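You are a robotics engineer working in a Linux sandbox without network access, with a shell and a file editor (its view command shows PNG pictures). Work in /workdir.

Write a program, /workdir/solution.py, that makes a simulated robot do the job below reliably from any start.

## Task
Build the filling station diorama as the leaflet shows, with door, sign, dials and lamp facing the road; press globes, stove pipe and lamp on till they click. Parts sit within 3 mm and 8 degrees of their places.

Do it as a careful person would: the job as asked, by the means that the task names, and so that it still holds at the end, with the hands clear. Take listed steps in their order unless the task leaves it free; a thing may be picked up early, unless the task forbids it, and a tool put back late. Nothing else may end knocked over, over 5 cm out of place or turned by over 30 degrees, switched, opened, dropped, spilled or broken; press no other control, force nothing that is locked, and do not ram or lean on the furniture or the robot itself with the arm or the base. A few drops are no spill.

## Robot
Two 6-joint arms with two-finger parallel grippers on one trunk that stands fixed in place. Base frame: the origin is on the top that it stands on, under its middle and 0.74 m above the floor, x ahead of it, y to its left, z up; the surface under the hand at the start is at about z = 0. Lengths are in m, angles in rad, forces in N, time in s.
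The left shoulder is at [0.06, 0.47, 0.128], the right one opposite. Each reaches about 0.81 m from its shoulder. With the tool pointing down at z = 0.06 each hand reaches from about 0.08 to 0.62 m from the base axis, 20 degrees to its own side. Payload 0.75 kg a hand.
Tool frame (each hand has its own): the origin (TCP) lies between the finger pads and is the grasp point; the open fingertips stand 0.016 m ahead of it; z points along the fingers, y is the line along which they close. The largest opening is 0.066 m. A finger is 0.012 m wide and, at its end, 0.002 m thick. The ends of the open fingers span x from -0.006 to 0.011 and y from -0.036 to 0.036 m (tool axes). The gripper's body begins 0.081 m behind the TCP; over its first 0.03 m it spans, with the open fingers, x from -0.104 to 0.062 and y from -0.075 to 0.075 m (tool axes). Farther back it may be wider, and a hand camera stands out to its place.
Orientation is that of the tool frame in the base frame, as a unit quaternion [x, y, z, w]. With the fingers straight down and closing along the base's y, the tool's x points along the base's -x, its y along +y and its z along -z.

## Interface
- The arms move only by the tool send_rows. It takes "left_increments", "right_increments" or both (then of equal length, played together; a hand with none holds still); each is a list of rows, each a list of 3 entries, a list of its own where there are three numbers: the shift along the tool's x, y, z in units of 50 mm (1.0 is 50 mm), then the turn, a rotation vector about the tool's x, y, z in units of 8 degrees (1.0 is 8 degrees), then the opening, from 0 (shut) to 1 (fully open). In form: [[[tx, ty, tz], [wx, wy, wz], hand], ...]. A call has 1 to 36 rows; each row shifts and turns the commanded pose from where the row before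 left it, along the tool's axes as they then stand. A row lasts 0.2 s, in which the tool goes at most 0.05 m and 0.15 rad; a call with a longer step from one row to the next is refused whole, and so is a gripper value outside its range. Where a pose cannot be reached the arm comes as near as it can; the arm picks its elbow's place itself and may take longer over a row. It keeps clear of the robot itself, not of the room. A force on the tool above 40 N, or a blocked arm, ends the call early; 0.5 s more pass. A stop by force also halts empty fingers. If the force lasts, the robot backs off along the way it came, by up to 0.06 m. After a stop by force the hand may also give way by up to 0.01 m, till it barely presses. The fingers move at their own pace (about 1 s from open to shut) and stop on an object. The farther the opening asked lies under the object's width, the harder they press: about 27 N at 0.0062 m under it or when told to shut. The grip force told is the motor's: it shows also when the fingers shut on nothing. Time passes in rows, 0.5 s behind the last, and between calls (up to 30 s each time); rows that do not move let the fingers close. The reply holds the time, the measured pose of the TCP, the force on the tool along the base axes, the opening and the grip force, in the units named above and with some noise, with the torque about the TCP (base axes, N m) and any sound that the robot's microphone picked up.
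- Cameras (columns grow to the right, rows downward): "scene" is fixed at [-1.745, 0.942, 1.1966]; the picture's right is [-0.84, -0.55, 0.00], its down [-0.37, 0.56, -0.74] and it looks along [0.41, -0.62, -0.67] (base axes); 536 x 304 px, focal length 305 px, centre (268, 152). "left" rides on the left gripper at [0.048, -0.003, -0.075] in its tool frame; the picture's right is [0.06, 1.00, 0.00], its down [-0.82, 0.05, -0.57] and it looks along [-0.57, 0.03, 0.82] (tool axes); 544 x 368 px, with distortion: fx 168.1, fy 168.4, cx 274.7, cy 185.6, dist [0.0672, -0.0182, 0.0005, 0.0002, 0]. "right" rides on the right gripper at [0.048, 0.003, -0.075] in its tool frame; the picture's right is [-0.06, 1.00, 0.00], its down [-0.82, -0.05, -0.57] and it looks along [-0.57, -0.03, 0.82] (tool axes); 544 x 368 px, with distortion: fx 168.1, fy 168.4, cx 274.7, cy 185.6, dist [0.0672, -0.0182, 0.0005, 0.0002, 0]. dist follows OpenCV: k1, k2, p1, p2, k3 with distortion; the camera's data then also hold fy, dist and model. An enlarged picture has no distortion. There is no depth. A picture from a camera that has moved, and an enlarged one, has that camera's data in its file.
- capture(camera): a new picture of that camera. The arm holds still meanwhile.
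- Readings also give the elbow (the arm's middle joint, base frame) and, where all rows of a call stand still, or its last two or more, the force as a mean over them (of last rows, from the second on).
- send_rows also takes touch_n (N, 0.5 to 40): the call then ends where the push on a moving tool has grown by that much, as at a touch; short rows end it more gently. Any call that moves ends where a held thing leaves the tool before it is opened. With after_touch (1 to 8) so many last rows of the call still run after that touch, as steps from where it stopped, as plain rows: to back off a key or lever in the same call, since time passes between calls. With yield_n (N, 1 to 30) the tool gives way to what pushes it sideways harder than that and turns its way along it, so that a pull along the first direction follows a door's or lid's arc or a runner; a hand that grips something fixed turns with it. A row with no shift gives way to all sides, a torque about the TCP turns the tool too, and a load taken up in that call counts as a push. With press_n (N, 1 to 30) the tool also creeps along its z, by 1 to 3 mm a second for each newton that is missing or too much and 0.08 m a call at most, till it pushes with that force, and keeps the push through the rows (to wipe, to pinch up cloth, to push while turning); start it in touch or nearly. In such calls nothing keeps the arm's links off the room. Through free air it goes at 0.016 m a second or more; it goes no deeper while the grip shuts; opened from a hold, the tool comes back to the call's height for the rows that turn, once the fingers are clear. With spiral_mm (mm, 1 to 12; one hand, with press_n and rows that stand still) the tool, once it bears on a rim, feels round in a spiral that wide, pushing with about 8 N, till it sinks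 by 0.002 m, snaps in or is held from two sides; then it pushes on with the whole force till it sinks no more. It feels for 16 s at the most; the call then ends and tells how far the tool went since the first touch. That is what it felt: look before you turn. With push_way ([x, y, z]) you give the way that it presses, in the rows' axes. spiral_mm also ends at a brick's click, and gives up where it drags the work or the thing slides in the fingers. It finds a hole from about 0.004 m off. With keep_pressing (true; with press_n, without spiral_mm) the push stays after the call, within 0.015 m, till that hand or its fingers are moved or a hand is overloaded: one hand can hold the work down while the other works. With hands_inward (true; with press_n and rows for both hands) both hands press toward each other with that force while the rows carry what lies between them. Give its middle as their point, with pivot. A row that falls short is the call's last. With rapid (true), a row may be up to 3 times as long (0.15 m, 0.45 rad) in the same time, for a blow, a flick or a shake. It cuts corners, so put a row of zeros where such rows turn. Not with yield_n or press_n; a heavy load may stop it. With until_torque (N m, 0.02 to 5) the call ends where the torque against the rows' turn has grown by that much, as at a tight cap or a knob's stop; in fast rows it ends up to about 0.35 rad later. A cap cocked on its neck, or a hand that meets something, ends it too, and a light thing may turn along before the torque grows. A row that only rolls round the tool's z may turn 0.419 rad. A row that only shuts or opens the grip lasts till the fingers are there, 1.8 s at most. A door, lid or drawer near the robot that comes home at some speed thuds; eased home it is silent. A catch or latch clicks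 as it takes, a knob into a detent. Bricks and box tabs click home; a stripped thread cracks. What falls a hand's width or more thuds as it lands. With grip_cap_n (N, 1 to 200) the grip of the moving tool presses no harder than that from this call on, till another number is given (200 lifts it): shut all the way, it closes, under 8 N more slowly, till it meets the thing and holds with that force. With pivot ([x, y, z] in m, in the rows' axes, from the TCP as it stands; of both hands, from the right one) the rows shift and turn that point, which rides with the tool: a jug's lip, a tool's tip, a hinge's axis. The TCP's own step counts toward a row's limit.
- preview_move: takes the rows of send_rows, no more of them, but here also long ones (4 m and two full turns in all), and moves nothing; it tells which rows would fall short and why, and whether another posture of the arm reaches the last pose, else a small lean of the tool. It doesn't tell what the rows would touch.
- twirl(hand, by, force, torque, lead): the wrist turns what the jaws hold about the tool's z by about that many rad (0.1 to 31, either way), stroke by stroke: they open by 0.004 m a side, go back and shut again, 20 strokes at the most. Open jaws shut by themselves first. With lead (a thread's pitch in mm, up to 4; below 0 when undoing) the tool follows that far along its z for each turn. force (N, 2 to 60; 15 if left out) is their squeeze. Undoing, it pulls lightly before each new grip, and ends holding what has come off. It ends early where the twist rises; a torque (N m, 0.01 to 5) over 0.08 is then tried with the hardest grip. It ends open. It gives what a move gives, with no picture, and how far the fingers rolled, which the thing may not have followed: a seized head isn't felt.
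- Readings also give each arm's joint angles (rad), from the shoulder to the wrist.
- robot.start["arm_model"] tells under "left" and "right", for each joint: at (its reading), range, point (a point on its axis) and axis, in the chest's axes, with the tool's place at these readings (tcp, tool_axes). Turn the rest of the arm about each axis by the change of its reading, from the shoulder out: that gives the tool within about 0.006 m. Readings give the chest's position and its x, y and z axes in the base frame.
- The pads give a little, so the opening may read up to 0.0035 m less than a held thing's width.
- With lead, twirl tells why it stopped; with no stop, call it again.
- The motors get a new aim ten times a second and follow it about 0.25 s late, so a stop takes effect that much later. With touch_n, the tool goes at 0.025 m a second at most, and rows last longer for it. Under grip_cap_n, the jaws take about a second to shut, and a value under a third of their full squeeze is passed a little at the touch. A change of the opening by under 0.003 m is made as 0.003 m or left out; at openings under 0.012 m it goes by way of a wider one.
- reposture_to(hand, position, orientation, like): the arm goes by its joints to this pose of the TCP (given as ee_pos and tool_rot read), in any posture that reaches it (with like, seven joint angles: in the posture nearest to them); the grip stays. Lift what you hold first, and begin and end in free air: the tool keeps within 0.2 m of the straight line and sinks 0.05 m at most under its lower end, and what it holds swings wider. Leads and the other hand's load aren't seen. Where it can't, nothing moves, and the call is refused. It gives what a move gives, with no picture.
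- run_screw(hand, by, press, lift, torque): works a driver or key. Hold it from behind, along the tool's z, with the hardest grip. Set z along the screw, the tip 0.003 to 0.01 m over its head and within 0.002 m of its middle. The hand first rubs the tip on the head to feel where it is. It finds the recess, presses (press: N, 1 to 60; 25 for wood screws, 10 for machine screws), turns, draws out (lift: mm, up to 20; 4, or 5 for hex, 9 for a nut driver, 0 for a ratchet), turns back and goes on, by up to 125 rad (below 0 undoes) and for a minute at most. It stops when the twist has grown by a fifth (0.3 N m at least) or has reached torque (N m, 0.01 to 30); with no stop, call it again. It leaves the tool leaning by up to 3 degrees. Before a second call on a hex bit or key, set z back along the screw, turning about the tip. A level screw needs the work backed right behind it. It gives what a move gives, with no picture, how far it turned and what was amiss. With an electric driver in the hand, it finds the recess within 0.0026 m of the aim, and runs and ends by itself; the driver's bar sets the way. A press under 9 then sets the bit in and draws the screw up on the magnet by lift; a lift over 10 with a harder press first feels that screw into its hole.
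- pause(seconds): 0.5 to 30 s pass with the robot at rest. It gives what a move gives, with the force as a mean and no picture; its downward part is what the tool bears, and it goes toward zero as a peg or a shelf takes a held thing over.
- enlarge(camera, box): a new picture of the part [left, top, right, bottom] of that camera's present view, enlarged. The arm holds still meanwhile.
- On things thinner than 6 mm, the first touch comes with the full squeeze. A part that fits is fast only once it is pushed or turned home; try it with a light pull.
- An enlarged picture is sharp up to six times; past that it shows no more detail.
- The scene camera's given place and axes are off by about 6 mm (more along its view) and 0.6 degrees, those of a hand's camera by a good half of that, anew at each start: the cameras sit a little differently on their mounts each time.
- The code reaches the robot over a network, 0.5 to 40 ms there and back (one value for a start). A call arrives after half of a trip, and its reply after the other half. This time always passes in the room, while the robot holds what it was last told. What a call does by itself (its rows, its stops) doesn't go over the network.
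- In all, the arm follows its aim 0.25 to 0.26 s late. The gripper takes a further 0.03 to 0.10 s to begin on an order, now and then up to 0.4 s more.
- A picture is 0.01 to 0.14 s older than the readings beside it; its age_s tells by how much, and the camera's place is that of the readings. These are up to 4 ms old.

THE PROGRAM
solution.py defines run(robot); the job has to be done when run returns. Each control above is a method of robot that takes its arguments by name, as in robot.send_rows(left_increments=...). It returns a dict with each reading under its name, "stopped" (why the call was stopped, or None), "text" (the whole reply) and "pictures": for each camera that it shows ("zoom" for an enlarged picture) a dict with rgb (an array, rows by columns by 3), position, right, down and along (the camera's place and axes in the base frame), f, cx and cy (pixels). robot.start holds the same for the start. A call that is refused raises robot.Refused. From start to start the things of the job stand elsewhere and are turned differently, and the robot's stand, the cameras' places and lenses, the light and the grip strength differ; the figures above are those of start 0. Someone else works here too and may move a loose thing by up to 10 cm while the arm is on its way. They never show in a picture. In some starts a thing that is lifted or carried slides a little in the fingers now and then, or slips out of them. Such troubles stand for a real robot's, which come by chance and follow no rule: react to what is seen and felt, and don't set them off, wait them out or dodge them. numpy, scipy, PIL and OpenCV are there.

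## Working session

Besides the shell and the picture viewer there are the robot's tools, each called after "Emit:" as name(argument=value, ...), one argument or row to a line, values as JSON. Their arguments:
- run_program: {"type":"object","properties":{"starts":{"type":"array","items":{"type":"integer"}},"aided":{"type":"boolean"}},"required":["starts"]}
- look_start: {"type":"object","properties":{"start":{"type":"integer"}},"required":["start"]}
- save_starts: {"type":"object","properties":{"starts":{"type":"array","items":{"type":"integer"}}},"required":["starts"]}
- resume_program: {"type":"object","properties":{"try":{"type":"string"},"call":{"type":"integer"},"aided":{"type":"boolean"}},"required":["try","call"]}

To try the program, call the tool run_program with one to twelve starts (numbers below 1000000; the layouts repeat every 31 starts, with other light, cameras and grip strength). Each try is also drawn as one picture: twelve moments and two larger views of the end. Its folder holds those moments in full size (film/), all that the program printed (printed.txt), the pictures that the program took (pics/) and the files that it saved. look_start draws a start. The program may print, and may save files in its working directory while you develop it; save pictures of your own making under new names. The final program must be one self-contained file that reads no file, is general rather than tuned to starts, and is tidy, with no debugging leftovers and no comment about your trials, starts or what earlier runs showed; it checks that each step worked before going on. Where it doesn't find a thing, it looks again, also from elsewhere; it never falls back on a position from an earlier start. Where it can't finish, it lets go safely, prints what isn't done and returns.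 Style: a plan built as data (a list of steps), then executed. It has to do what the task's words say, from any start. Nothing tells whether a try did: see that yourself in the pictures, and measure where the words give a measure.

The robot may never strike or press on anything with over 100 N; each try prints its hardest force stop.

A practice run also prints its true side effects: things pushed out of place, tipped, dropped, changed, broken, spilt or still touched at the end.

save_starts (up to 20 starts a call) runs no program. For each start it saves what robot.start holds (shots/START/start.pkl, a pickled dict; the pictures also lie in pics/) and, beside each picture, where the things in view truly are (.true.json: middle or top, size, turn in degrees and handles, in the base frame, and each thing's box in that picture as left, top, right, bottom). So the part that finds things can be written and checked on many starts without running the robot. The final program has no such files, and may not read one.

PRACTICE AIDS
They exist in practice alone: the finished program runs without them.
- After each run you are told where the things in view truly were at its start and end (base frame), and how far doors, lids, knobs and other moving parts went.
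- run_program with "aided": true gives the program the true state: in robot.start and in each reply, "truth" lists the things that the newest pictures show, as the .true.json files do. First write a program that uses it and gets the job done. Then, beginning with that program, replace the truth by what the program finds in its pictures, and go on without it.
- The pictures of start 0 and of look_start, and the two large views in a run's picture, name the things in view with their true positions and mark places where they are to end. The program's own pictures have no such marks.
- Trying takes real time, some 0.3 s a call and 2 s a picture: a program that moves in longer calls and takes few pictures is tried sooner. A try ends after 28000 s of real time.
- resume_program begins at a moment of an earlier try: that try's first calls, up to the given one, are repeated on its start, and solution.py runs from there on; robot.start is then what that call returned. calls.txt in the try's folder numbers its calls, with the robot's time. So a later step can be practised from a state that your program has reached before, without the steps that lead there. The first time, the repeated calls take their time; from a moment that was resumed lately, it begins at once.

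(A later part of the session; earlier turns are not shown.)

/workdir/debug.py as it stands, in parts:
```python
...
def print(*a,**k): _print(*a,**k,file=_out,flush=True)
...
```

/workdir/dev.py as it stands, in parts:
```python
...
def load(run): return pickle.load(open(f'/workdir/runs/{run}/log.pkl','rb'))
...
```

```bash
cd /workdir && cat src/35_detect.py
```

```text
# ---------------------------------------------------------------- the lie of the land

class Relief:
    """The height of the given bodies over each square millimetre of the table."""
    CORNER, SHAPE = np.array([-0.15, -0.8]), (1600, 900)
    MARGINS = np.array([0, 1, 2, 3, 5, 7, 9, 12, 16])

    def __init__(self, bodies):
        self.height = np.zeros(self.SHAPE, np.float32)
        tops = [(apply(b.pose, s.points), s.fillet) for b in bodies for s in b.model.firm]
        for points, fillet in sorted(tops, key=lambda top: top[0][:, 2].max() + top[1]):
            corners = (points[:, None, :2] + fillet * np.array([[1, 0], [0, 1], [-1, 0], [0, -1]])).reshape(-1, 2)
            hull = cv2.convexHull(np.int32((corners - self.CORNER) / MM * 16))
            cv2.fillConvexPoly(self.height, hull, float(points[:, 2].max() + fillet), shift=4)

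    def cells(self, points):
        x, y = (np.clip(((points[..., k] - self.CORNER[k]) / MM + 0.5).astype(int), 0, self.SHAPE[1 - k] - 1)
                for k in (0, 1))
        return y, x

    def under(self, points):
        return self.height[self.cells(points)]

    @cached_property
    def swollen(self):
        """The relief grown sideways by each of the margins, and upward by half as much."""
        grown, layers = self.height, []
        for margin in range(self.MARGINS[-1] + 1):
            if margin in self.MARGINS:
                layers.append(grown + np.float32(margin * MM / 2))
            grown = cv2.dilate(grown, cv2.getStructuringElement((cv2.MORPH_CROSS, cv2.MORPH_RECT)[margin % 2], (3, 3)))
        return np.stack(layers, -1)

    def room(self, points):
        """The margin that each point keeps from the relief; below zero if it lies inside."""
        clear = np.sum(points[..., 2:] > self.swollen[self.cells(points)], -1)
        return np.r_[-1, self.MARGINS][clear] * MM


@lru_cache(None)
def skin(model, count=200):
    """Points spread evenly over a model's surface, with their normals and paints, and its area."""
    rng = np.random.default_rng(0)
    body, hits, shadow = Body(model, np.eye(4)), [], []
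    for way in unit(np.array([w for w in product((-1.0, 0.0, 1.0), repeat=3) if any(w)])):
        across = np.linalg.svd(way[None])[2][1:]
        eye = model.middle + 2.0 * way
        rays = unit(rng.uniform(-1, 1, (1500, 2)) @ across * model.radius - 2.0 * way)
        dist, paint, normal, owner = cast([body], eye, rays)
        hits.append(np.c_[eye + dist[:, None] * rays, normal, paint][owner == 0])
        shadow.append(np.mean(owner == 0) * 4 * model.radius ** 2)
    hits = rng.permutation(np.concatenate(hits))[:12 * count]
    chosen, far = [0], np.full(len(hits), np.inf)
    while len(chosen) < count:
        far = np.minimum(far, np.sum((hits[:, :3] - hits[chosen[-1], :3]) ** 2, 1))
        chosen.append(int(far.argmax()))
    hits = hits[chosen]
    return hits[:, :3], hits[:, 3:6], hits[:, 6].astype(int), 4 * np.mean(shadow)


def settle(model, pose, ground):
    """The pose in which a part comes to rest on the ground, tipping from the given one."""
    points = np.concatenate([model.points, skin(model)[0]])
    pad = np.r_[model.pad, np.zeros(len(points) - len(model.pad))]
    centre = skin(model)[0].mean(0)
    for span in (4, 4, 4, 4, 1.5, 0.5):
        tilts = np.array([(a, b, 0) for a, b in product(np.linspace(-span, span, 5) * DEG, repeat=2)])
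        rots = Rotation.from_rotvec(tilts).as_matrix() @ pose[:3, :3]
        middle = apply(pose, centre)
        world = (points - centre) @ rots.transpose(0, 2, 1) + middle
        lift = (ground.under(world) + pad - world[..., 2]).max(1)
        best = np.argmin(lift + 0.3 * MM * np.linalg.norm(tilts, axis=1))
        pose = frame(rots[best], middle + lift[best] * Z - rots[best] @ centre)
    return pose


# ---------------------------------------------------------------- finding loose parts

class Clues:
    """What a view says for and against something standing in front of the known bodies."""
    STEP = 2

    def __init__(self, view, known):
        self.view = view
        u, v = np.meshgrid(*(np.arange(0, n, self.STEP, dtype=float) for n in view.size))
        self.pixels = np.stack([u, v], -1)
        coarse = self.pixels[::2, ::2]
        dist, paint, _, _ = cast(known + view.hand, view.eye, view.rays(coarse.reshape(-1, 2) + 1))
        dist, paint = (np.kron(x.reshape(coarse.shape[:2]), np.ones((2, 2), int))[:len(u), :u.shape[1]]
                       for x in (dist, paint))
        self.dist = cv2.erode(dist, np.ones((3, 3)))
        self.plain = cv2.morphologyEx(np.float32(paint), cv2.MORPH_GRADIENT, np.ones((3, 3))) == 0
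        self.tones = tone(view.colours(self.pixels))
        fits = [likeness(self.tones, np.roll(paint, by, axis)) for by, axis in product((-1, 1), (0, 1))]
        self.usual = np.maximum(np.max(fits, 0), np.where(self.plain, 0.25, 0.5))
        self.maps = {}

    def look_up(self, points):
        pixels, _ = self.view.project(points)
        u, v = (np.clip((pixels[..., k] / self.STEP + 0.5).astype(int), 0, self.dist.shape[1 - k] - 1) for k in (0, 1))
        open_to_view = np.linalg.norm(points - self.view.eye, axis=-1) < self.dist[v, u] + 8 * MM
        return v, u, self.view.inside(pixels) & open_to_view

    def worth(self, points):
        """How much the view counts for things at these points, by how large they show."""
        return np.minimum(self.view.f * MM / np.linalg.norm(points - self.view.eye, axis=-1), 1.2) ** 2

    def evidence(self, model):
        """For each of a model's paints, how much better than the known bodies it explains each pixel."""
        if model not in self.maps:
            self.maps[model] = np.stack([likeness(self.tones, k) - self.usual for k in np.unique(skin(model)[2])], -1)
        return self.maps[model]

    def colour(self, model, poses, count=200):
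        """For each pose the share of the part's picture that is better explained by it, less the rest."""
        points, normals, paints, _ = skin(model)
        points, normals, which = points[:count], normals[:count], np.unique(paints, return_inverse=True)[1][:count]
        world = apply(poses, points)
        facing = np.maximum(np.sum((normals @ poses[:, :3, :3].swapaxes(1, 2)) * unit(self.view.eye - world), -1), 0)
        v, u, seen = self.look_up(world)
        return 4 * np.mean(facing * seen * self.evidence(model)[v, u, which], 1)

    @cached_property
    def slope(self):
        light = cv2.GaussianBlur(tone(self.view.soft)[..., 0], (0, 0), 0.8)
        return np.stack(np.gradient(light)[::-1], -1)

    @cached_property
    def busy(self):
        """How much edge there is round each pixel that the known bodies don't account for."""
        steep = np.sum(self.slope[::self.STEP, ::self.STEP] ** 2, -1)
        return cv2.GaussianBlur(self.plain * steep / (steep + 0.015 ** 2), (0, 0), self.view.f / 70)

    def ring(self, centres, radius):
        """How clearly the outline of a ball shows at each of the centres."""
        sight = unit(centres - self.view.eye)
        first = unit(np.cross(sight, self.view.pose[:3, 0]))
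        angle = np.arange(16)[:, None] * np.pi / 8
        second = np.cross(sight, first)
        points = centres[:, None] + radius * (np.cos(angle) * first[:, None] + np.sin(angle) * second[:, None])
        pixels, _ = self.view.project(points)
        outward = unit(pixels - pixels.mean(1, keepdims=True))
        u, v = (np.clip((pixels[..., k] + 0.5).astype(int), 0, self.view.size[k] - 1) for k in (0, 1))
        radial = np.sum(self.slope[v, u] * outward, -1) ** 2
        total = np.sum(self.slope[v, u] ** 2, -1)
        value = (1.6 * radial - 0.8 * total) / (total + 0.012 ** 2) - 0.1
        return np.mean(value * self.look_up(points)[2], 1)


def by_colour(model, poses, clues, count=200):
    middles = apply(poses, model.middle)
    values = np.zeros(len(poses))
    for c in clues:
        shows = c.view.inside(c.view.project(middles)[0], -15)
        values[shows] += c.worth(middles[shows]) * c.colour(model, poses[shows], count)
    return values


def lowest(kind):
    """How far a part's middle lies above the ground in each way that it may rest."""
    return -np.array([((kind.model.points - kind.model.middle) @ r[2] - kind.model.pad).min() for r in kind.rests])


def resting(kind, rests, places, ground):
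    """Poses of a part lying in the numbered ways with its middle over places (x, y, turn)."""
    rots = Rotation.from_euler("z", places[:, 2:]).as_matrix() @ kind.rests[rests]
    spots = (skin(kind.model)[0][:12] - kind.model.middle) @ rots[:, :2].swapaxes(1, 2) + places[:, None, :2]
    heights = ground.under(spots).mean(1) + lowest(kind)[rests]
    return frame(rots, np.c_[places[:, :2], heights] - rots @ kind.model.middle)


def peaks(values, places, apart, count):
    """The numbers of the best few places that lie apart from one another."""
    values, chosen = values.copy(), []
    while len(chosen) < count and values.max(initial=-np.inf) > -np.inf:
        chosen.append(int(values.argmax()))
        values[np.linalg.norm(places - places[chosen[-1]], axis=1) < apart] = -np.inf
    return chosen


def attitudes(kind, poses):
    """Numbers that are alike for poses in which a part looks alike."""
    across = poses[:, :3, 0]
    by_turns = [0 * across, across, np.c_[across ** 2, 1.4 * across * np.roll(across, 1, axis=1)]]
    return np.c_[poses[:, :3, 2], by_turns[kind.turns]]


def lattice(area, step):
    x, y = np.meshgrid(*(np.arange(low, high, step) for low, high in zip(*area)))
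    return np.c_[x.ravel(), y.ravel()]


def guess_balls(kind, clues, area, ground, vacant, count):
    """Likely poses of a globe: where a ball's outline shows, with its neck any way round."""
    def centres(places):
        return np.c_[places, ground.under(places) + BALL_RADIUS]

    coarse = centres(lattice(area, 4.5 * MM))
    coarse = coarse[np.all([vacant(coarse + 5 * MM * way) for way in (X, Y, -X, -Y)], 0)]
    busy = 0
    for c in clues:
        v, u, seen = c.look_up(coarse)
        busy = np.maximum(busy, c.busy[v, u] * seen * np.minimum(2 * c.worth(coarse), 1))
    places = (coarse[np.argsort(-busy)[:1500], None, :2] + lattice([[-1.5, -1.5], [2, 2]], 1.5) * MM).reshape(-1, 2)
    balls = centres(places)
    values = sum(c.worth(balls) * c.ring(balls, BALL_RADIUS) for c in clues)
    good = np.argsort(-values)[:600]
    values = values[good] + 0.5 * by_colour(kind.model, frame(pos=balls[good] - BALL_HEIGHT * Z), clues, 60)
    rots = [kind.rests[0], kind.rests[2]] + [spin(Z * a) @ kind.rests[1] for a in np.arange(10) * np.pi / 5]
    return [[frame(rot, balls[good[k]] - rot @ (BALL_HEIGHT * Z)) for rot in rots]
            for k in peaks(values, places[good], 15 * MM, count)]


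def proposals(kind, clues, area, ground, rng, count=6000):
    """Ways and places to lie in that put some point of a part behind a pixel of its colour."""
    points, _, paints, _ = skin(kind.model)
    which = np.unique(paints, return_inverse=True)[1]
    pool = []
    for c in clues:
        evidence = cv2.erode(c.evidence(kind.model), np.ones((2, 2))).reshape(*c.dist.shape, -1)
        strength = evidence * np.bincount(which) / len(which)
        v, u, paint = np.nonzero(strength > 0.02)
        rays = c.view.rays(c.pixels[v, u])
        spots = c.view.eye + rays * ((c.view.eye[2] - 0.025) / np.maximum(-rays[:, 2], 1e-3))[:, None]
        near = np.all((spots[:, :2] > area[0] - 0.06) & (spots[:, :2] < area[1] + 0.06), 1)
        near &= c.dist[v, u] > 0.8 * np.linalg.norm(spots - c.view.eye, axis=1)
        pool.append(np.c_[np.tile(c.view.eye, (len(u), 1)), rays, paint, strength[v, u, paint]][near])
    pool = np.concatenate(pool)
    if not len(pool):
        return np.zeros(0, int), np.zeros((0, 3))
    pool = pool[rng.choice(len(pool), count, p=pool[:, 7] / pool[:, 7].sum())]
    eyes, rays, paint = pool[:, :3], pool[:, 3:6], pool[:, 6].astype(int)
    first = np.searchsorted(np.sort(which), paint)
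    anchors = points[np.argsort(which)[first + rng.integers(np.bincount(which)[paint])]] - kind.model.middle
    rests, turns = rng.integers(len(kind.rests), size=count), rng.uniform(-np.pi, np.pi, (count, 1))
    anchors = (Rotation.from_euler("z", turns).as_matrix() @ kind.rests[rests] @ anchors[..., None])[..., 0]
    floor = 0.0
    for _ in range(2):
        height = floor + lowest(kind)[rests] + anchors[:, 2]
        middles = eyes + rays * ((height - eyes[:, 2]) / rays[:, 2])[:, None] - anchors
        floor = ground.under(middles)
    inside = np.all((middles[:, :2] > area[0]) & (middles[:, :2] < area[1]), 1)
    return rests[inside], np.c_[middles[:, :2], turns][inside]


def guess(kind, clues, known, area, ground, count):
    """Likely poses of a part by its colours, in groups that share a place."""
    taken = Relief(known)

    def vacant(points):
        return taken.under(points) < ground.under(points) + 2 * MM

    if kind.ball:
        return guess_balls(kind, clues, area, ground, vacant, count)
    rng, model, groups = np.random.default_rng(0), kind.model, []
    all_rests, all_places = proposals(kind, clues, area, ground, rng)
    all_rests, all_places = all_rests[vacant(all_places)], all_places[vacant(all_places)]
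    if not len(all_rests):
        return groups
    all_values = by_colour(model, resting(kind, all_rests, all_places, ground), clues, 40)
    for k in peaks(all_values, all_places[:, :2], model.radius, count):
        near = np.linalg.norm(all_places[:, :2] - all_places[k, :2], axis=1) < model.radius
        rests, places, values = all_rests[near], all_places[near], all_values[near]
        poses = resting(kind, rests, places, ground)
        for jitter, points in ((1.2, 50), (0.8, 70), (0.45, 100), (0.25, 200)):
            keep = peaks(values, attitudes(kind, poses), 0.6, 12)
            rests, places = np.repeat(rests[keep], 300 // len(keep)), np.repeat(places[keep], 300 // len(keep), 0)
            noise = rng.normal(size=places.shape) * jitter * [4 * MM, 4 * MM, 6 * MM / model.radius]
            noise[::300 // len(keep)] = 0
            places = places + noise
            poses = resting(kind, rests, places, ground)
            values = by_colour(model, poses, clues, points)
        keep = peaks(values, attitudes(kind, poses), 0.6, 6)
        groups.append([poses[j] for j in keep if values[j] >= values[keep[0]] - 0.35 * abs(values[keep[0]])])
    return groups


@dataclass
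class Find:
    pose: np.ndarray
    edges: float
    colour: float
    shape: float = 0.0

    @property
    def merit(self):
        return self.edges + min(0.5 * self.colour, self.edges)


def examine(kind, pose, clues, known, ground):
    """Fits a part that rests on the ground to one view, beginning at the given pose."""
    model = kind.model
    for shifts, turns in ((3 * MM, 8.0), (1.5 * MM, 3.0)):
        body = Body(model, settle(model, pose, ground))
        doubt = spread([shifts, shifts, 0.8 * MM], [2, 2, turns])
        found = fit([clues.view], [body], known, body.middle, doubt, spacing=5.0)
        pose = found.move @ body.pose
        if found.support < 0.15:
            break
    points = apply(pose, skin(model)[0])
    shown = clues.worth(points[0]) * clues.look_up(points)[2].mean()
    colour = by_colour(model, pose[None], [clues])[0] / max(shown, 0.3)
    return Find(pose, found.support * min(1.0, found.count / 25), colour, found.shape)


def best_clues(model, pose, clues, count):
    points = apply(pose, skin(model)[0])
    worth = np.array([c.worth(points[0]) * c.look_up(points)[2].mean() ** 2 for c in clues])
    return [clues[k] for k in np.argsort(-worth)[:count] if worth[k] > 0.3 * worth.max()]


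def search(kind, clues, known, ground, area, count):
    """The best fit at each of the few most likely places in an area, best first."""
    finds = []
    for poses in guess(kind, clues, known, area, ground, count):
        near = best_clues(kind.model, poses[0], clues, 3)
        if near:
            firsts = sorted((examine(kind, pose, near[0], known, ground) for pose in poses), key=lambda f: -f.merit)
            rows = [[first] + [examine(kind, first.pose, c, known, ground) for c in near[1:]] for first in firsts[:3]]
            finds.append(max((Find(row[0].pose, *np.mean([(f.edges, f.colour) for f in row], 0)) for row in rows),
                             key=lambda f: f.merit))
    free = [f for f in finds if np.mean(clearance(known, apply(f.pose, skin(kind.model)[0])) < -2.5 * MM) < 0.08]
    return sorted(free, key=lambda f: -f.merit)


# ---------------------------------------------------------------- telling look-alike sides apart

def by_mark(kind, pose, view):
    """How much the end of a part that a view shows, with its ring or without, speaks for that pose."""
    sight = apply(inv(pose), view.eye) - kind.model.middle
    if abs(unit(sight)[2]) < 0.5 or view.f * MM / norm(sight) < 2:
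        return 0.0
    face, angle = pose @ shift(z=kind.model.high[2] * (sight[2] > 0)), np.arange(36) * np.pi / 18
    circle = np.c_[np.cos(angle), np.sin(angle), 0 * angle]
    centres = np.insert(lattice([[-1, -1], [1.1, 1.1]], 0.2) * MM, 2, 0, axis=1)

    def ridge(size):
        rings = (size + np.array([-0.5, 0, 0.5]) * MM)[:, None, None] * circle
        light = np.log(view.colours(view.project(apply(face, centres[:, None, None] + rings))[0]).sum(-1) + 20)
        bend = light[:, 0] - 2 * light[:, 1] + light[:, 2]
        return np.abs(bend.reshape(len(centres), 12, 3).mean(2)).mean(1).max()

    contrast = ridge(kind.mark) / (ridge(1.5 * kind.mark) + 0.005)
    return -np.sign(sight[2]) * np.interp(contrast, [1.1, 1.4, 2.0], [-0.5, 0, 2.0])


def by_print(kind, pose, view, screens):
    """How much the face of a part that a view shows, printed or plain, speaks for that pose."""
    sight = apply(inv(pose), view.eye) - kind.model.middle
    x, z = np.meshgrid(*(np.arange(low, high, 0.5) * MM for low, high in kind.printed))
    points = apply(pose, np.c_[x.ravel(), np.full(x.size, np.sign(sight[1]) * kind.model.high[1]), z.ravel()])
    pixels, reach = view.project(points)[0], np.linalg.norm(points - view.eye, axis=1)
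    free = view.inside(pixels) & (cast(screens + view.hand, view.eye, unit(points - view.eye))[0] > reach - 2 * MM)
    free = cv2.erode(np.uint8(free).reshape(x.shape), np.ones((13, 13))) > 0
    squareness = abs(unit(sight)[1])
    if free.mean() < 0.4 or squareness < 0.17:
        return 0.0
    tones = tone(view.colours(pixels)).reshape(*x.shape, 3)
    pattern = np.linalg.norm(cv2.GaussianBlur(tones, (0, 0), 1.5) - cv2.GaussianBlur(tones, (0, 0), 6), axis=2)
    weight = free.mean() * np.interp(view.f * MM / norm(sight) * np.sqrt(squareness), [0.45, 0.95], [0, 1])
    return -np.sign(sight[1]) * weight * np.clip(np.log(np.median(pattern[free]) / 0.027 + 0.01), -1, 1.2)


def by_sides(kind, pose, view, screens):
    """How much a view speaks for a part's pose and against the reversed one."""
    return by_mark(kind, pose, view) if kind.mark else by_print(kind, pose, view, screens) if kind.printed else 0.0
```

```bash
cd /workdir && cat src/60_survey.py
```

```text
# ---------------------------------------------------------------- finding the base and the parts

TABLE_AREA = np.array([[0.08, -0.58], [0.62, 0.55]])
CLEAR_FIND = 0.44
LOOSE_DOUBT = spread(2 * MM, 5.0)


def station_kind():
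    """The board with the base on it, for telling roughly where both are."""
    top = 9 + 16
    return Kind(Model([box(390, 150, (0, 9), "mat"), box(140, (-80, 100), (9, top), "paving"),
                       decal("+z", top, (138, (-79, -60)), "road"), decal("+z", top, ((-113, -17), (21, 82)), "floor"),
                       decal("+z", top, ((-1, 138), (38, 99)), "grass")]), [UPRIGHT], 1)


def find_station(room, views):
    """Looks for board and base anywhere on the table. Tells whether the base showed, and lies in every view."""
    points, normals, paints, _ = skin(station_kind().model, 900)
    points, paints = points[normals[:, 2] > 0.9], paints[normals[:, 2] > 0.9]
    kinds, which, counts = np.unique(paints, return_inverse=True, return_counts=True)
    weights = (counts ** -0.5)[which]
    clues = [Clues(view, [room.table]) for view in views]
    maps = [cv2.blur(np.stack([likeness(c.tones, k) - 0.25 for k in kinds], -1), (3, 3)) for c in clues]
    rng = np.random.default_rng(0)
    places = rng.uniform([0.2, -0.3, -np.pi], [0.55, 0.3, np.pi], (6000, 3))
    for jitter in (1.0, 0.6, 0.3, 0.15, 0.07, 0.0):
        poses = frame(Rotation.from_euler("z", places[:, 2:]).as_matrix(), np.c_[places[:, :2], 0 * places[:, 0]])
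        values = 0
        for c, evidence in zip(clues, maps):
            v, u, seen = c.look_up(apply(poses, points))
            values = values + (evidence[v, u, which] * seen) @ weights
        keep = np.argsort(-values)[:20]
        places = np.repeat(places[keep], 40, 0) + rng.normal(size=(800, 3)) * jitter * [0.025, 0.025, 0.15]
    pose = poses[keep[0]] @ shift(z=9 * MM)
    if not all(view.inside(view.project(pose[:3, 3])[0]) for view in views):
        return False
    room.board.put(None, pose, spread([0.02, 0.02, 0], [0, 0, 4]))
    room.base.put(room.board, pose @ shift(y=0.01), spread([3 * MM, 3 * MM, 0.1 * MM], [0.05, 0.05, 1]))
    for view in views:
        room.observe(view, room.board, [room.base], noise=spread(1.5 * MM, 0.5))
    for view in views:
        view.balance(room.bodies())
        room.orient(view)
    return any(view.oriented for view in views)


def lookouts(room, views):
    """The views at hand, then others from high over the middle of the table."""
    yield views
    for x, y, z in (0.33, 0.15, 0.24), (0.27, 0.13, 0.28):
        for arm in sorted(room.arms.values(), key=lambda arm: abs(arm.pose[1, 3])):
            arm.glide(frame(DOWN, [x, np.sign(SHOULDER[arm.hand][1]) * y, z]))
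        yield [room.snap(arm) for arm in room.arms.values()]
    raise Setback("the base is nowhere to be seen")


def set_out(room):
    """Finds board and base, and returns the views of them. From then on the arms are measured against the board."""
    firsts = [room.view(arm, arm.lens) for arm in room.arms.values()]
    for view in firsts:
        room.calibrate(view)
    views = next(views for views in lookouts(room, firsts) if find_station(room, views))
    room.board.put(None, room.board.pose, np.zeros((6, 6)))
    for arm in room.arms.values():
        arm.loosen_mount()
    room.bounds = [Body(keep_out_model(), room.board.pose), Body(trunk_model(), np.eye(4))]
    return views


def overlook(room, arm, pose):
    """The whole view from a pose, and enlargements of the ground before the fingers."""
    room.travel(arm, pose)
    room.look(arm)
    views = []
    for half in ([0, 0, 290, 196], [254, 0, 544, 196]):
        views.append(room.enlarge(arm, half))
        room.orient(views[-1])
    return views


def scan(room, inward):
    """Views of the whole table: each hand's camera sees its half, strip by strip."""
    views, middle = [], room.board.middle
    for arm in room.arms.values():
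        y = middle[1] + np.sign(SHOULDER[arm.hand][1]) * (0.27 - inward)
        for x, tilt in ((middle[0] + 0.06, 6), (middle[0] + 0.11, 16), (middle[0] - 0.02, 0), (0.19, 0)):
            with suppress(Setback):
                views += overlook(room, arm, frame(leaning(0, tilt * DEG, 0)[0], [x, y, 0.19]))
        room.park(arm)
        views.append(room.look(arm))
    return views


def lay(room, part, pose, doubt=(1.5 * MM, 3.0)):
    """Notes that a part lies loose at a pose."""
    shifts, turns = doubt
    part.put(room.board, pose, spread([shifts, shifts, 0.6 * MM], [1.0, 1.0, turns]) * (4 if part.kind.ball else 1))
    part.found, part.placed = True, False
    part.rack = Body(part.kind.rack, pose) if part.kind.racked else None


def setting(room, part):
    """What to look for of a loose part, the bodies round it, and the ground that it may lie on."""
    kind = part.kind.in_rack if part.kind.racked else part.kind
    return kind, room.bodies([part, part.rack]) + room.bounds, Relief([room.board, room.base])


def twins(room, part):
    return [p for p in room.parts if p.step.kind == part.kind.twin and not p.placed]


def area_round(point, reach):
    return point[:2] + np.array([[-reach], [reach]])


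def seek(room, part, views, area):
    """Looks for a part in some views, within an area. Places where it was sought in vain count less."""
    part.found, part.rack, part.odds = False, None, 0.0
    kind, known, ground = setting(room, part)
    clues = [Clues(view, known) for view in views]
    finds = search(kind, clues, known, ground, area, 3 + 5 * kind.ball + len(part.refuted))
    merits = [f.merit - 0.25 * sum(norm(apply(f.pose, part.centre) - place) < 0.015 for place in part.refuted)
              for f in finds]
    part.merit = max(merits, default=0.0)
    if part.merit > 0.3:
        lay(room, part, finds[np.argmax(merits)].pose)
        for c in best_clues(part.model, part.pose, clues, 5 * bool(part.kind.printed)):
            part.weigh(by_sides(part.kind, examine(kind, part.pose, c, known, ground).pose, c.view, known))


def take_stock(room, views=()):
    """Scans the table, from other places if need be, till every loose part has shown clearly."""
    for inward in (0.0, 0.1, -0.07):
        unsure = [p for p in room.parts if not p.placed and not (p.found and p.merit > CLEAR_FIND)]
        unsure += [twin for p in unsure for twin in twins(room, p) if twin not in unsure]
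        if unsure:
            views = [*views, *scan(room, inward)]
        for part in unsure:
            part.found, part.rack = False, None
        for part in sorted(unsure, key=lambda p: list(KINDS).index(p.step.kind)):
            seek(room, part, views, TABLE_AREA)


def look_for(room, part):
    """Looks for a part round the place where it last was, then all over the table."""
    if part.parent:
        place = part.middle
        arm = min(room.arms.values(), key=lambda a: norm(SHOULDER[a.hand] - place))
        way = place - SHOULDER[arm.hand]
        room.make_way(arm)
        views, arm.asked = [], WIDEST
        for swerve in (-0.5, 0.5):
            rots = leaning(np.arctan2(way[1], way[0]) + swerve, np.array([25, 10, -10]) * DEG, 0)
            poses = [frame(rot, np.r_[place[:2], height] + back * rot[:, 0])
                     for rot, back in zip(rots, (0.06, 0.02, -0.04)) for height in (0.17, 0.23)]
            for pose in room.vantage(arm, poses, part, LOOSE_DOUBT):
                views += overlook(room, arm, pose)
        if views:
            seek(room, part, views, area_round(place, 0.14))
    if part.merit <= CLEAR_FIND or not part.found:
        take_stock(room)
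    return part.found
```

```bash
cd /workdir && cat runs/038_start148/printed.txt | head -60; python - <<'E'
import json
print(json.load(open('/workdir/runs/038_start148/pics/039_zoom.json')))
print(json.load(open('/workdir/runs/038_start148/pics/038_right.json')))
E
cat rp.py; cat rv.py; cat debug.py; cat x4.py
```

```text
Setback: the yellow pump's globe is not where it was thought to be.
Setback: the yellow pump's globe is not where it was thought to be.
The yellow pump's globe is nowhere to be seen.
Not done: yellow pump's globe.
{'position': [0.1398, -0.2817, 0.2628], 'right': [0.0837, 0.996, 0.0306], 'down': [0.8336, -0.0867, 0.5455], 'along': [0.5459, -0.0201, -0.8376], 'f': 299.2, 'cx': 516.7, 'cy': 350.8, 'age_s': 0.044}
{'position': [0.14, -0.2818, 0.2628], 'right': [0.083, 0.996, 0.0308], 'down': [0.8335, -0.0863, 0.5456], 'along': [0.5461, -0.0196, -0.8375], 'f': 168.1, 'cx': 274.7, 'cy': 185.6, 'fy': 168.4, 'dist': [0.0672, -0.0182, 0.0005, 0.0002, 0], 'model': 'radial', 'age_s': 0.024}
"replay helpers"
from rv import *
class Replay:
    class Refused(Exception): pass
    def __init__(s,run):
        R=list(records(run)); s.start=R[0][2]; s.calls=[r for r in R if r[1]=='call']; s.n=0
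    def __getattr__(s,name):
        if name.startswith('__'): raise AttributeError(name)
        def call(**kw):
            while s.calls[s.n][2]!=name: s.n+=1
            s.n+=1; return s.calls[s.n-1][4]
        return call
TN={'front':'shop front','back':'brick back wall','side':'brick side wall','sign':'garage sign','fence':'picket fence','roof':'flat roof','island':'pump island','red pump':'red petrol pump','yellow pump':'yellow petrol pump','drum':'oil drum','pipe':'stove pipe','lamp':'street lamp','globe':'pump globe','counter':'shop counter'}
def true_board(st):
    b=[t for t in truth(st%31) if t['name']=='brick back wall'][0]['centre']
    return shift(b[0]-.112,b[1]-.32,.009)@turn(Z,-np.pi/2)
def scanned(run):
    r=Replay(run); room=Room(r); V=dict(start=set_out(room),wide=[],zoom=[],park=[])
    for c in r.calls:
        if c[2]=='send_rows': room.call('send_rows')
        else:
            arm=room.arms[c[3]['camera']]; v=room.view(arm,list(c[4]['pictures'].values())[0]); room.orient(v); v.n=c[0]
            V['park' if c[0]>27 else 'wide' if c[2]=='capture' else 'zoom'].append(v)
    room.robot=None
    return room,V
RUNS=['010_start0']+[f'011_start{k}' for k in (1,2,4,9,14,21,25,30)]
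if __name__=='__main__':
    for run in RUNS:
        room,V=scanned(run); pickle.dump((room,V),open(f'v/{run}.pkl','wb'))
        print(run,(gap(room.base.pose,room.board.pose@shift(y=.01),room.base.middle)[[0,1,5]]*[1000,1000,57.3]).round(1))
"rv.py run 'calls' cols scale [nodraw]: pictures of a try with the believed outlines"
from dev import *
def records(run):
    if not os.path.isdir(f'/workdir/runs/{run}'): run=os.path.basename(sorted(glob.glob(f'/workdir/runs/{run}*'))[-1])
    f=open(f'/workdir/runs/{run}/log.pkl','rb')
    while True:
        try: yield pickle.load(f)
        except (EOFError,pickle.UnpicklingError): return
def model_of(name):
    if name=='board': return board_model()
    if name=='base': return base_model()
    return KINDS[name.rstrip(' 12')].model if name.rstrip(' 12') in KINDS else None
def views(run,want=None):
    pics={};out={}
    for r in records(run):
        n=r[0]
        if want is not None and n not in want: continue
        if r[1]=='call' and r[4].get('pictures') and r[2] in('capture','enlarge'): pics[n]=list(r[4]['pictures'].values())[0]
        if r[1]=='view' and r[2] in pics:
            v=View(pics[r[2]]); v.pose=r[4]; v.hand=fingers(r[5],r[6]); v.gain=r[7]; v.things=r[8]; v.n=r[2]; v.side=r[3]; v.tool=r[5]; out[r[2]]=v
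    for n in pics:
        if n not in out: out[n]=View(pics[n]); out[n].things={}; out[n].n=n; out[n].side='?'
    return dict(sorted(out.items()))
if __name__=='__main__':
    want=set(eval(sys.argv[2])); V=views(sys.argv[1],want); sc=float(sys.argv[4]); ims=[]
    for v in V.values():
        B=[Body(model_of(k),p) for k,p in v.things.items() if model_of(k)] if len(sys.argv)<6 else []
        ims.append(draw(v,B,[TABLE],sc,6))
    sheet(ims,[f'{v.n} {v.side}' for v in V.values()],'v/a.png',int(sys.argv[3]),1)
import pickle as _pickle, time as _time, os as _os, sys as _sys, io as _io
np.set_printoptions(precision=2,suppress=True,linewidth=200)
U6=np.r_[[1000]*3,[180/np.pi]*3]
_print=print; _out=open('dbg.txt','a')
def print(*a,**k): _print(*a,**k,file=_out,flush=True)
class Recorder:
    def __init__(s,robot,n=0):
        s.r,s.start,s.Refused,s.n=robot,robot.start,robot.Refused,n; s.f=open('log.pkl','wb'); s.spent={}; s.last=robot.start
        s.note('start',dict(robot.start))
    def note(s,*a): _pickle.dump((s.n,)+a,s.f); s.f.flush()
    def __getattr__(s,name):
        if name.startswith('__'): raise AttributeError(name)
        def call(**kw):
            t=_time.time(); s.n+=1
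            reply=getattr(s.r,name)(**kw); e=s.spent.setdefault(name,[0,0]); e[0]+=1; e[1]+=_time.time()-t
            s.note('call',name,kw,dict(reply)); s.last={**s.last,**reply}
            if reply.get('stopped'): print('   STOPPED',s.n,name,reply['stopped'])
            if name=='send_rows' and any(w in reply['text'] for w in('ound','click','thud','hear')): print('   SOUND',s.n,reply.get('heard'))
            return reply
        return call
def _wrap(cls,name):
    def deco(f):
        old=getattr(cls,name); setattr(cls,name,lambda *a,**k:f(old,*a,**k)); return f
    return deco
def _name(room,t): return 'base' if t is room.base else 'board' if t is room.board else getattr(t,'name','?')
VERBOSE=[1]
@_wrap(Room,'observe')
def _(old,room,view,thing,*a,**k):
    f=old(room,view,thing,*a,**k); about=view.arm.pose[:3,3] if thing in(room.base,room.board) else thing.middle
    if not hasattr(view,'n'): view.n=room.robot.n
    if VERBOSE[0]: print('    obs',view.n,view.arm.hand[0],'f%d'%view.f,_name(room,thing),'sup %.2f sh %.2f n %d'%(f.support,f.shape,f.count),'step',(gap(f.move,np.eye(4),about)*U6).round(1))
    room.robot.note('view',view.n,view.arm.hand,view.pose,view.arm.pose,view.arm.opening,view.gain,{'board':room.board.pose,'base':room.base.pose,**{p.name:p.pose for p in room.parts if p.found}},_name(room,thing),f.support)
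    return f
def _t(room): return '%d t%.0f'%(room.robot.n,room.robot.last['time'])
def _desc(T): return 'tilt %2.0f az %4.0f cam %s'%(np.degrees(np.arccos(-T[2,2])),np.degrees(np.arctan2(T[1,2],T[0,2])),'up' if T[2,0]>0 else 'lo')
def _wrapf(name):
    def deco(f):
        old=globals()[name]; globals()[name]=lambda *a,**k:f(old,*a,**k); return f
    return deco
@_wrapf('plan_move')
def _(old,room,part,*a,**k):
    m=old(room,part,*a,**k); g=grasps_of(part.kind)
    print('  plan',_t(room),part.name,m.arm.hand,'%.1f'%m.cost,_desc(part.pose@m.grasp),'>',_desc(m.goal@m.grasp),'final' if m.final else 'station',(apply(m.grasp,g.contacts[m.number])*1e3).round(),'w%.0f d%.0f'%(g.widths[m.number]*1e3,g.contacts[m.number][2]*1e3),'SKEW' if norm(m.skew-np.eye(4))>1e-9 else ''); return m
@_wrapf('search')
def _(old,kind,*a,**k):
    F=old(kind,*a,**k)
    print('  search',_cur[0],' | '.join(f'{(apply(f.pose,kind.model.middle)*1e3).round()} up{f.pose[2,2]:.1f} e{f.edges:.2f} c{f.colour:.2f}' for f in F)); return F
_cur=['']; _ex=[]
@_wrapf('setting')
def _(old,room,part): _cur[0]='%d %s'%(room.robot.n,part.name); return old(room,part)
@_wrapf('examine')
def _(old,kind,pose,clues,*a,**k):
    f=old(kind,pose,clues,*a,**k)
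    if _sys._getframe(2).f_code.co_name in('confirm','<listcomp>'): _ex.append('%.2f/%.2f/%.2f'%(f.edges,f.colour,f.shape))
    return f
@_wrapf('confirm')
def _(old,room,part,views):
    _ex.clear(); p=part.pose
    try: r=old(room,part,views); return r
    finally: print('  confirm',_t(room),part.name,' '.join(_ex),'moved',(gap(part.pose,p,part.middle)*U6).round(1))
@_wrapf('find_roll')
def _(old,room,part,view):
    p=part.pose; old(room,part,view); a=np.degrees(rotvec(inv(p)@part.pose)[2])
    if a: print('  ROLL',_t(room),'%.0f'%a)
@_wrapf('clear_grips')
def _(old,room,part):
    r=old(room,part)
    if not r or (r[0]-part.grip)[2,3]>0: print('  clear_grips',_t(room),'%.1f'%((r[0]-part.grip)[2,3]*1e3) if r else 'NONE')
    return r
@_wrap(Room,'regain')
def _(old,room,view,thing,*a,**k):
    p=thing.pose; f=old(room,view,thing,*a,**k); print('  regain',_t(room),_name(room,thing),'sup %.2f sh %.2f n %d'%(f.support,f.shape,f.count),'moved',(gap(thing.pose,p,thing.middle)*U6).round(1)); return f
@_wrap(Part,'weigh')
def _(old,p,e):
    r=old(p,e)
    if e: print('  weigh',p.name,'%.2f -> %.2f'%(e,p.odds),'REVERSED' if r else '')
    return r
@_wrap(Room,'stand_by')
def _(old,room,arm,t,d):
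    old(room,arm,t,d); w=arm.pose[:3,3]-t.middle; print('  stand_by',_t(room),arm.hand,'az %.0f out %.0f up %.0f'%(np.degrees(np.arctan2(w[1],w[0])),norm(w[:2])*1e3,w[2]*1e3))
@_wrapf('seek')
def _(old,room,part,*a): old(room,part,*a); print('  seek',_t(room),part.name,'%.2f'%part.merit,(part.middle*1e3).round())
@_wrap(Arm,'loosen')
def _(old,arm,*a): print('  LOOSEN',_t(arm.room),arm.hand); old(arm,*a)
@_wrapf('install')
def _(old,room,part):
    print('STEP',_t(room),'cpu %.0f'%_time.process_time(),part.name); save_state(room); old(room,part)
    if not part.placed: print('FAILED',part.name)
@_wrap(Arm,'grip')
def _(old,arm,w,**k):
    p=arm.pose; r=old(arm,w,**k); print('  grip',_t(arm.room),'%.1f -> %.1f'%(w*1e3,arm.opening*1e3),'F',arm.room.robot.last[arm.hand+'_grasp_force'],'moved',(gap(inv(p)@arm.pose,np.eye(4),np.zeros(3))*U6).round(1)); return r
@_wrap(Arm,'bear')
def _(old,arm,f,*a,**k):
    p=arm.pose; r=old(arm,f,*a,**k); print('  bear',_t(arm.room),f.round(),'read',arm.force,'moved',(gap(arm.pose,p,p[:3,3])*U6).round(1)); return r
@_wrap(Arm,'follow')
def _(old,arm,path,**k):
    r=old(arm,path,**k)
    if VERBOSE[0] and len(path)<12:
        e=arm.place_at(path[-1]); p=arm.place_at(arm.q); print('    mv',_t(arm.room),len(path),'off',(gap(p,e,e[:3,3])*U6).round(1),'F',arm.force)
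    return r
for _n in ('peck','slide_home','faces_right','watch','press','check'):
    def _f(old,job,*a,_n=_n,**k):
      r='X'
      try: r=old(job,*a,**k); return r
      finally:
        jac,cov=job.room.belief.relative(job.part,job.part.host,job.part.pose[:3,3])
        print('  '+_n,_t(job.room),r,'offset',(job.offset*U6).round(1),'sd',(np.sqrt(np.diag(cov))*U6).round(2) if _n=='watch' else '')
    _wrap(Insertion,_n)(_f)
def _things(room): return [room.board,room.base]+[t for a in room.arms.values() for t in (a.camera,a.jaws)]+room.parts
def save_state(room):
    T=_things(room); S=dict(cov=room.belief.cov,local=[t.local for t in T],
      parts=[(p.name,p.found,p.placed,T.index(p.parent) if p.parent in T else None,p.rack and p.rack.pose) for p in room.parts],odds=[p.odds for p in room.parts],
      arms=[{k:getattr(a,k) for k in('errors','mount','lead','parked','asked','q','lens')} for a in room.arms.values()])
    _os.makedirs('ck',exist_ok=True); _pickle.dump(S,open(f'ck/{room.robot.n}.pkl','wb'))
def load_state(robot,path):
    S=_pickle.load(open(path,'rb')); robot.start=dict(robot.start,pictures={h:a['lens'] for h,a in zip(HANDS,S['arms'])}); room=Room(robot)
    for s in PLAN: room.parts.append(Part(room,s))
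    T=_things(room); by={r[0]:r for r in S['parts']}
    for p in room.parts: p.merit=1.; _,p.found,p.placed,k,r=by[p.name]; p.parent=None if k is None else T[k]; p.rack=None if r is None else Body(p.kind.rack,r)
    for p,o in zip(room.parts,S.get('odds',[])): p.odds=o
    for t,l in zip(T,S['local']): t.local=l
    room.base.parent=room.board; room.belief.cov=S['cov']
    for a,d in zip(room.arms.values(),S['arms']): a.__dict__.update(d); a.read(robot.start)
    room.bounds=[Body(keep_out_model(),room.board.pose),Body(trunk_model(),np.eye(4))]
    return room
def run(robot):
    import traceback
    robot=Recorder(robot); room=Room(robot); VERBOSE[0]=0
    for s in PLAN: room.parts.append(Part(room,s))
    try:
        take_stock(room,set_out(room)); VERBOSE[0]=1
        for part in room.parts:
            if part.host is room.base or part.host.placed: install(room,part)
            if not part.placed: stand_clear(room)
    except Exception: print(traceback.format_exc())
    stand_clear(room); print('END',_t(room),'cpu %.0f'%_time.process_time(),robot.spent)
    _print('missing',[p.name for p in room.parts if not p.placed])
```

```bash
cd /workdir && cat src/30_vision.py
```

```text
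# ---------------------------------------------------------------- pictures and edge fitting

class View:
    """One picture as a pinhole camera sees it; `pose` is the camera's place in the room."""
    BORDER = 3

    def __init__(self, picture):
        rgb = picture["rgb"]
        self.size = np.array(rgb.shape[1::-1])
        self.f = float(picture["f"])
        self.centre = np.array([picture["cx"], picture["cy"]]) - 0.5
        if "dist" in picture:
            given = np.array([[self.f, 0, self.centre[0]], [0, picture["fy"], self.centre[1]], [0, 0, 1]])
            self.f *= 1.065
            plain = np.array([[self.f, 0, self.centre[0]], [0, self.f, self.centre[1]], [0, 0, 1]])
            maps = cv2.initUndistortRectifyMap(given, np.array(picture["dist"], float), None, plain,
                                               tuple(int(n) for n in self.size), cv2.CV_32FC1)
            rgb = cv2.remap(rgb, *maps, cv2.INTER_CUBIC, borderMode=cv2.BORDER_REPLICATE)
        self.soft = cv2.GaussianBlur(rgb.astype(np.float32), (0, 0), 0.7)
        axes = np.stack([picture[k] for k in ("right", "down", "along")], 1)
        self.pose = frame(Rotation.from_matrix(axes).as_matrix(), picture["position"])
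        self.gain = np.ones(3, np.float32)
        self.arm, self.hand, self.oriented = None, [], False

    @property
    def eye(self):
        return self.pose[:3, 3]

    def project(self, points):
        local = (points - self.eye) @ self.pose[:3, :3]
        depth = np.maximum(local[..., 2:], 1e-4)
        return self.centre + self.f * local[..., :2] / depth, depth[..., 0]

    def rays(self, pixels):
        return unit(np.c_[(pixels - self.centre) / self.f, np.ones(len(pixels))]) @ self.pose[:3, :3].T

    def inside(self, pixels, margin=0):
        edge = self.BORDER + margin
        return np.all((pixels > edge) & (pixels < self.size - 1 - edge), -1)

    def colours(self, pixels):
        grid = np.asarray(pixels, np.float32).reshape(len(pixels), -1, 2)
        got = [cv2.remap(self.soft, grid[k:k + 30000], None, cv2.INTER_LINEAR, borderMode=cv2.BORDER_REPLICATE)
               for k in range(0, len(grid), 30000)]
        return np.minimum(np.concatenate(got).reshape(*pixels.shape[:-1], 3) * self.gain, 255 * self.gain.min())

    def grid(self, step):
        u, v = np.meshgrid(*(np.arange(self.BORDER, n - self.BORDER, step, dtype=float) for n in self.size))
        return np.c_[u.ravel(), v.ravel()]

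    def balance(self, bodies):
        """Sets exposure and white balance by the large level surfaces in view."""
        pixels = self.grid(14)
        _, paint, normal, _ = cast(bodies + self.hand, self.eye, self.rays(pixels))
        colours = self.soft[pixels[:, 1].astype(int), pixels[:, 0].astype(int)]
        use = np.isin(paint, GROUND_PAINTS) & (normal[:, 2] > 0.9) & (colours.max(1) < 250)
        if use.sum() > 15:
            ratio = np.log(PAINT_RGB[paint[use]] / (colours[use] + 1))
            level = ratio.mean(1, keepdims=True)
            self.gain = np.exp(np.percentile(level, 40) + np.median(ratio - level, 0)).astype(np.float32)


@dataclass
class Outline:
    """Points on a body's visible edges, with the picture's normal and the paint on either side."""
    points: np.ndarray
    normals: np.ndarray
    paints: np.ndarray
    weights: np.ndarray
    edge: np.ndarray
    part: np.ndarray


def outline(view, body, others, spacing):
    model, to_camera = body.model, inv(view.pose) @ body.pose
    sight = apply(inv(body.pose), view.eye) - model.edges[:, 0]
    facing = np.einsum("eij,ej->ei", model.edges[:, 2:], sight) > model.fillet[:, None]
    rim = facing[:, 0] ^ facing[:, 1]
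    grazing = model.flat & (np.sum(model.edges[:, 2] * unit(sight), 1) < 0.17)
    edge = np.flatnonzero(rim | (facing[:, 0] & model.sharp & ~grazing))
    a, b = apply(to_camera, model.edges[edge, 0]), apply(to_camera, model.edges[edge, 1])
    low, high = -view.centre / view.f, (view.size - view.centre) / view.f
    walls = np.array([[1, 0, -low[0]], [-1, 0, high[0]], [0, 1, -low[1]], [0, -1, high[1]], [0, 0, 1]])
    at_a, at_b = (p @ walls.T - [0, 0, 0, 0, 0.02] for p in (a, b))
    cut = at_a / (at_a - at_b + 1e-15)
    t0, t1 = np.where(at_a < 0, cut, 0).max(1), np.where(at_b < 0, cut, 1).min(1)
    keep = (t1 > t0) & ~np.any((at_a < 0) & (at_b < 0), 1)
    edge, t0, t1, a, b = edge[keep], t0[keep], t1[keep], a[keep], b[keep]
    a, b = a + t0[:, None] * (b - a), a + t1[:, None] * (b - a)
    along = view.f * (b[:, :2] / b[:, 2:] - a[:, :2] / a[:, 2:])
    length = np.linalg.norm(along, axis=1)
    count = np.floor(np.minimum(length / spacing, 3 * np.sqrt(length / spacing)) + (edge * 0.618) % 1).astype(int)
    k = np.repeat(np.arange(len(edge)), count)
    s = (np.arange(len(k)) - np.repeat(np.cumsum(count) - count, count) + 0.5) / count[k]
    s = s * a[k, 2] / (s * a[k, 2] + (1 - s) * b[k, 2])
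    part, edge = t0[k] + s * (t1 - t0)[k], edge[k]
    first, last, side, other = np.moveaxis(model.edges[edge], 1, 0)
    outward = unit(np.cross(last - first, sight[edge]))
    outward *= np.sign(np.sum(outward * (side + other), 1, keepdims=True))
    outward = np.where(rim[edge, None], outward, unit(side + other))
    points = first + part[:, None] * (last - first) + model.fillet[edge, None] * outward
    normals = unit(along[k, ::-1] * [1, -1])
    world = apply(body.pose, points)
    pixels, depth = view.project(world)
    aside = (1.8 + 0.12 * model.fillet[edge] * view.f / depth)[:, None] * normals
    probes = np.concatenate([pixels - aside, pixels + aside, pixels])
    dist, paint, normal, owner = (x.reshape(3, len(k), *x.shape[1:])
                                  for x in cast([body] + others + view.hand, view.eye, view.rays(probes)))
    reach = np.linalg.norm(world - view.eye, axis=1)
    hidden = (dist[2] < reach - 0.5 * MM - 2 * model.fillet[edge]) | np.any(owner[:2] > len(others), 0)
    alike = paint[0] == paint[1]
    seam = alike & (np.sum(normal[0] * normal[1], 1) > 0.85) & (np.abs(dist[0] - dist[1]) < 4 * MM)
    keep = ~hidden & ~seam & np.any(owner[:2] == 0, 0) & view.inside(pixels)
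    weights = np.where(alike, 0.4, 1.0) * np.where(rim[edge] | model.flat[edge], 1.0, 0.6)
    weights *= PAINT_TRUST[paint[:2]].min(0)
    keep &= weights > 0
    return Outline(points[keep], normals[keep], paint[:2].T[keep], weights[keep], edge[keep], part[keep])


def probe(view, pixels, line, reach):
    """Looks along each normal for edges between the expected paints: their offsets, merits and bare strengths."""
    steps = np.arange(-reach - 5, reach + 6)
    tangents = line.normals[:, ::-1] * [1, -1]
    spots = pixels[:, None] + steps[:, None] * line.normals[:, None]
    colours = sum(view.colours(spots + d * tangents[:, None]) for d in (-1.3, 0.0, 1.3)) / 3
    tones = tone(colours)
    root = np.power(colours + 6, 0.8)
    slope = np.linalg.norm(root[:, 2:] - root[:, :-2], axis=2)
    left, mid, right = slope[:, 3:-5], slope[:, 4:-4], slope[:, 5:-3]
    offsets = steps[5:-5] + np.clip(0.5 * (left - right) / np.minimum(left + right - 2 * mid, -1e-6), -0.5, 0.5)
    near = (tones[:, 2:-8] + tones[:, 3:-7]) / 2, (tones[:, 7:-3] + tones[:, 8:-2]) / 2
    far = tones[:, :-10], tones[:, 10:]
    paints = line.paints.T[..., None]
    dimmer = np.min([np.where(paints[k] < 0, 9, PAINT_TONE[paints[k], 0] - near[k][..., 0]) for k in (0, 1)], 0)
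    shadow = np.clip(dimmer - 0.3, 0, 0.7)[..., None] * np.float32(X)
    suits = [np.maximum(likeness(near[k] + shadow, paints[k]), 0.6 * likeness(far[k] + shadow, paints[k]))
             for k in (0, 1)]
    contrast = (near[1] - near[0]) ** 2 @ np.float32([3, 1, 1])
    peak = (mid >= left) & (mid > right) & view.inside(spots[:, 5:-5])
    strength = peak * mid ** 2 / (mid ** 2 + 2.2 ** 2) * contrast / (contrast + 0.07 ** 2)
    merit = strength * (0.12 + 0.88 * suits[0]) * (0.12 + 0.88 * suits[1])
    best = np.argsort(-merit, axis=1)[:, :4]
    return [np.take_along_axis(x, best, 1) for x in (offsets, merit, strength)]


def leverage(view, body, line, pivot):
    """An outline's pixels, how far they shift for a step of the body about a point, and their noise."""
    world = apply(body.pose, line.points)
    pixels, depth = view.project(world)
    pull = np.c_[line.normals * view.f, -np.sum(line.normals * (pixels - view.centre), 1)]
    pull = (pull / depth[:, None]) @ view.pose[:3, :3].T
    return pixels, np.c_[pull, np.cross(world - pivot, pull)], np.hypot(0.6, 0.12 * MM * view.f / depth)


@dataclass
class Fit:
    move: np.ndarray
    cov: np.ndarray
    support: float = 0.0
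    shape: float = 0.0
    count: int = 0


def fit(views, bodies, others, about, cov, spacing=7.0):
    """Finds the rigid motion of `bodies` that lays their edges on those in the views.

    The motion is expected to be small, with covariance `cov` about the point `about`.
    `others` only hide things and give the background. `support` tells how much of the outline
    was found in the end between the right colours, `shape` how much between any."""
    prior, move, doubt = np.linalg.inv(cov), np.eye(4), cov
    for stage in range(5):
        moved = [Body(b.model, move @ b.pose) for b in bodies]
        pivot = apply(move, about)
        rows = []
        for view, body in product(views, moved):
            line = outline(view, body, [b for b in moved if b is not body] + others, spacing)
            if not len(line.points):
                continue
            pixels, jac, floor = leverage(view, body, line, pivot)
            loose = np.minimum(np.sqrt(np.sum((jac @ doubt) * jac, 1)), 25.0)
            reach = int(np.percentile(loose, 85) * 2.5 + 4)
            rows.append((jac, *probe(view, pixels, line, reach), line.weights, floor, loose))
        if not rows:
            return Fit(move, cov)
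        jac, offsets, merit, strength, weights, floor, loose = (np.concatenate(x) for x in zip(*rows))
        away = gap(move, np.eye(4), about)
        step = np.zeros(6)
        if stage == 0:
            step, loose = vote(jac, offsets, merit, weights, floor, away, cov)
        for share in (1.0, 0.7, 0.5, 0.3, 0.15, 0.0) if stage < 3 else (0.3, 0.0, 0.0):
            sigma = np.hypot(floor, share * loose)[:, None]
            miss = offsets - (jac @ step)[:, None]
            belief = merit * np.exp(-0.5 * (miss / (1.4 * sigma)) ** 2)
            belief /= belief.sum(1, keepdims=True) + 0.12
            trust = belief.sum(1) * weights / (4 * sigma[:, 0] ** 2)
            aim = np.sum(belief * offsets, 1) / (belief.sum(1) + 1e-9)
            posterior = np.linalg.inv(prior + (jac.T * trust) @ jac)
            step = posterior @ (jac.T @ (trust * aim) - prior @ away)
        move = nudge(step, pivot) @ move
        doubt = 9 * posterior + 0.1 * np.outer(step, step)
        if stage and np.percentile(np.abs(jac @ step) / floor, 90) < 0.4:
            break
    support, shape = (np.max(x * np.exp(-0.5 * (miss / (2 * sigma)) ** 2), 1) @ weights / weights.sum()
                      for x in (merit, strength))
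    return Fit(move, posterior, support, shape, len(weights))


def vote(jac, offsets, merit, weights, floor, away, cov):
    """Random search for the step that most edge points agree on, and how loosely it is known."""
    rng = np.random.default_rng(0)
    some = rng.permutation(len(jac))[:260]
    root, prior = np.linalg.cholesky(cov), np.linalg.inv(cov)
    loose = np.sqrt(np.sum((jac @ cov) * jac, 1))
    steps, scale = np.array([np.zeros(6), -away]), 1.0
    for scale in (1.2, 0.5, 0.22, 0.1):
        tries = np.concatenate([steps, np.repeat(steps, 480 // len(steps), 0)
                                + scale * rng.normal(size=(480 // len(steps) * len(steps), 6)) @ root.T])
        sigma = np.hypot(floor, 0.3 * scale * loose)[some, None]
        miss = (offsets[some] - (tries @ jac[some].T)[..., None]).astype(np.float32)
        agree = np.max(merit[some] / (1 + (miss / sigma) ** 2), 2) @ weights[some] / weights[some].sum()
        agree -= 0.004 * np.sum(((tries + away) @ prior) * (tries + away), 1)
        steps = tries[np.argsort(-agree)[:12]]
    return steps[0], 0.12 * loose
```

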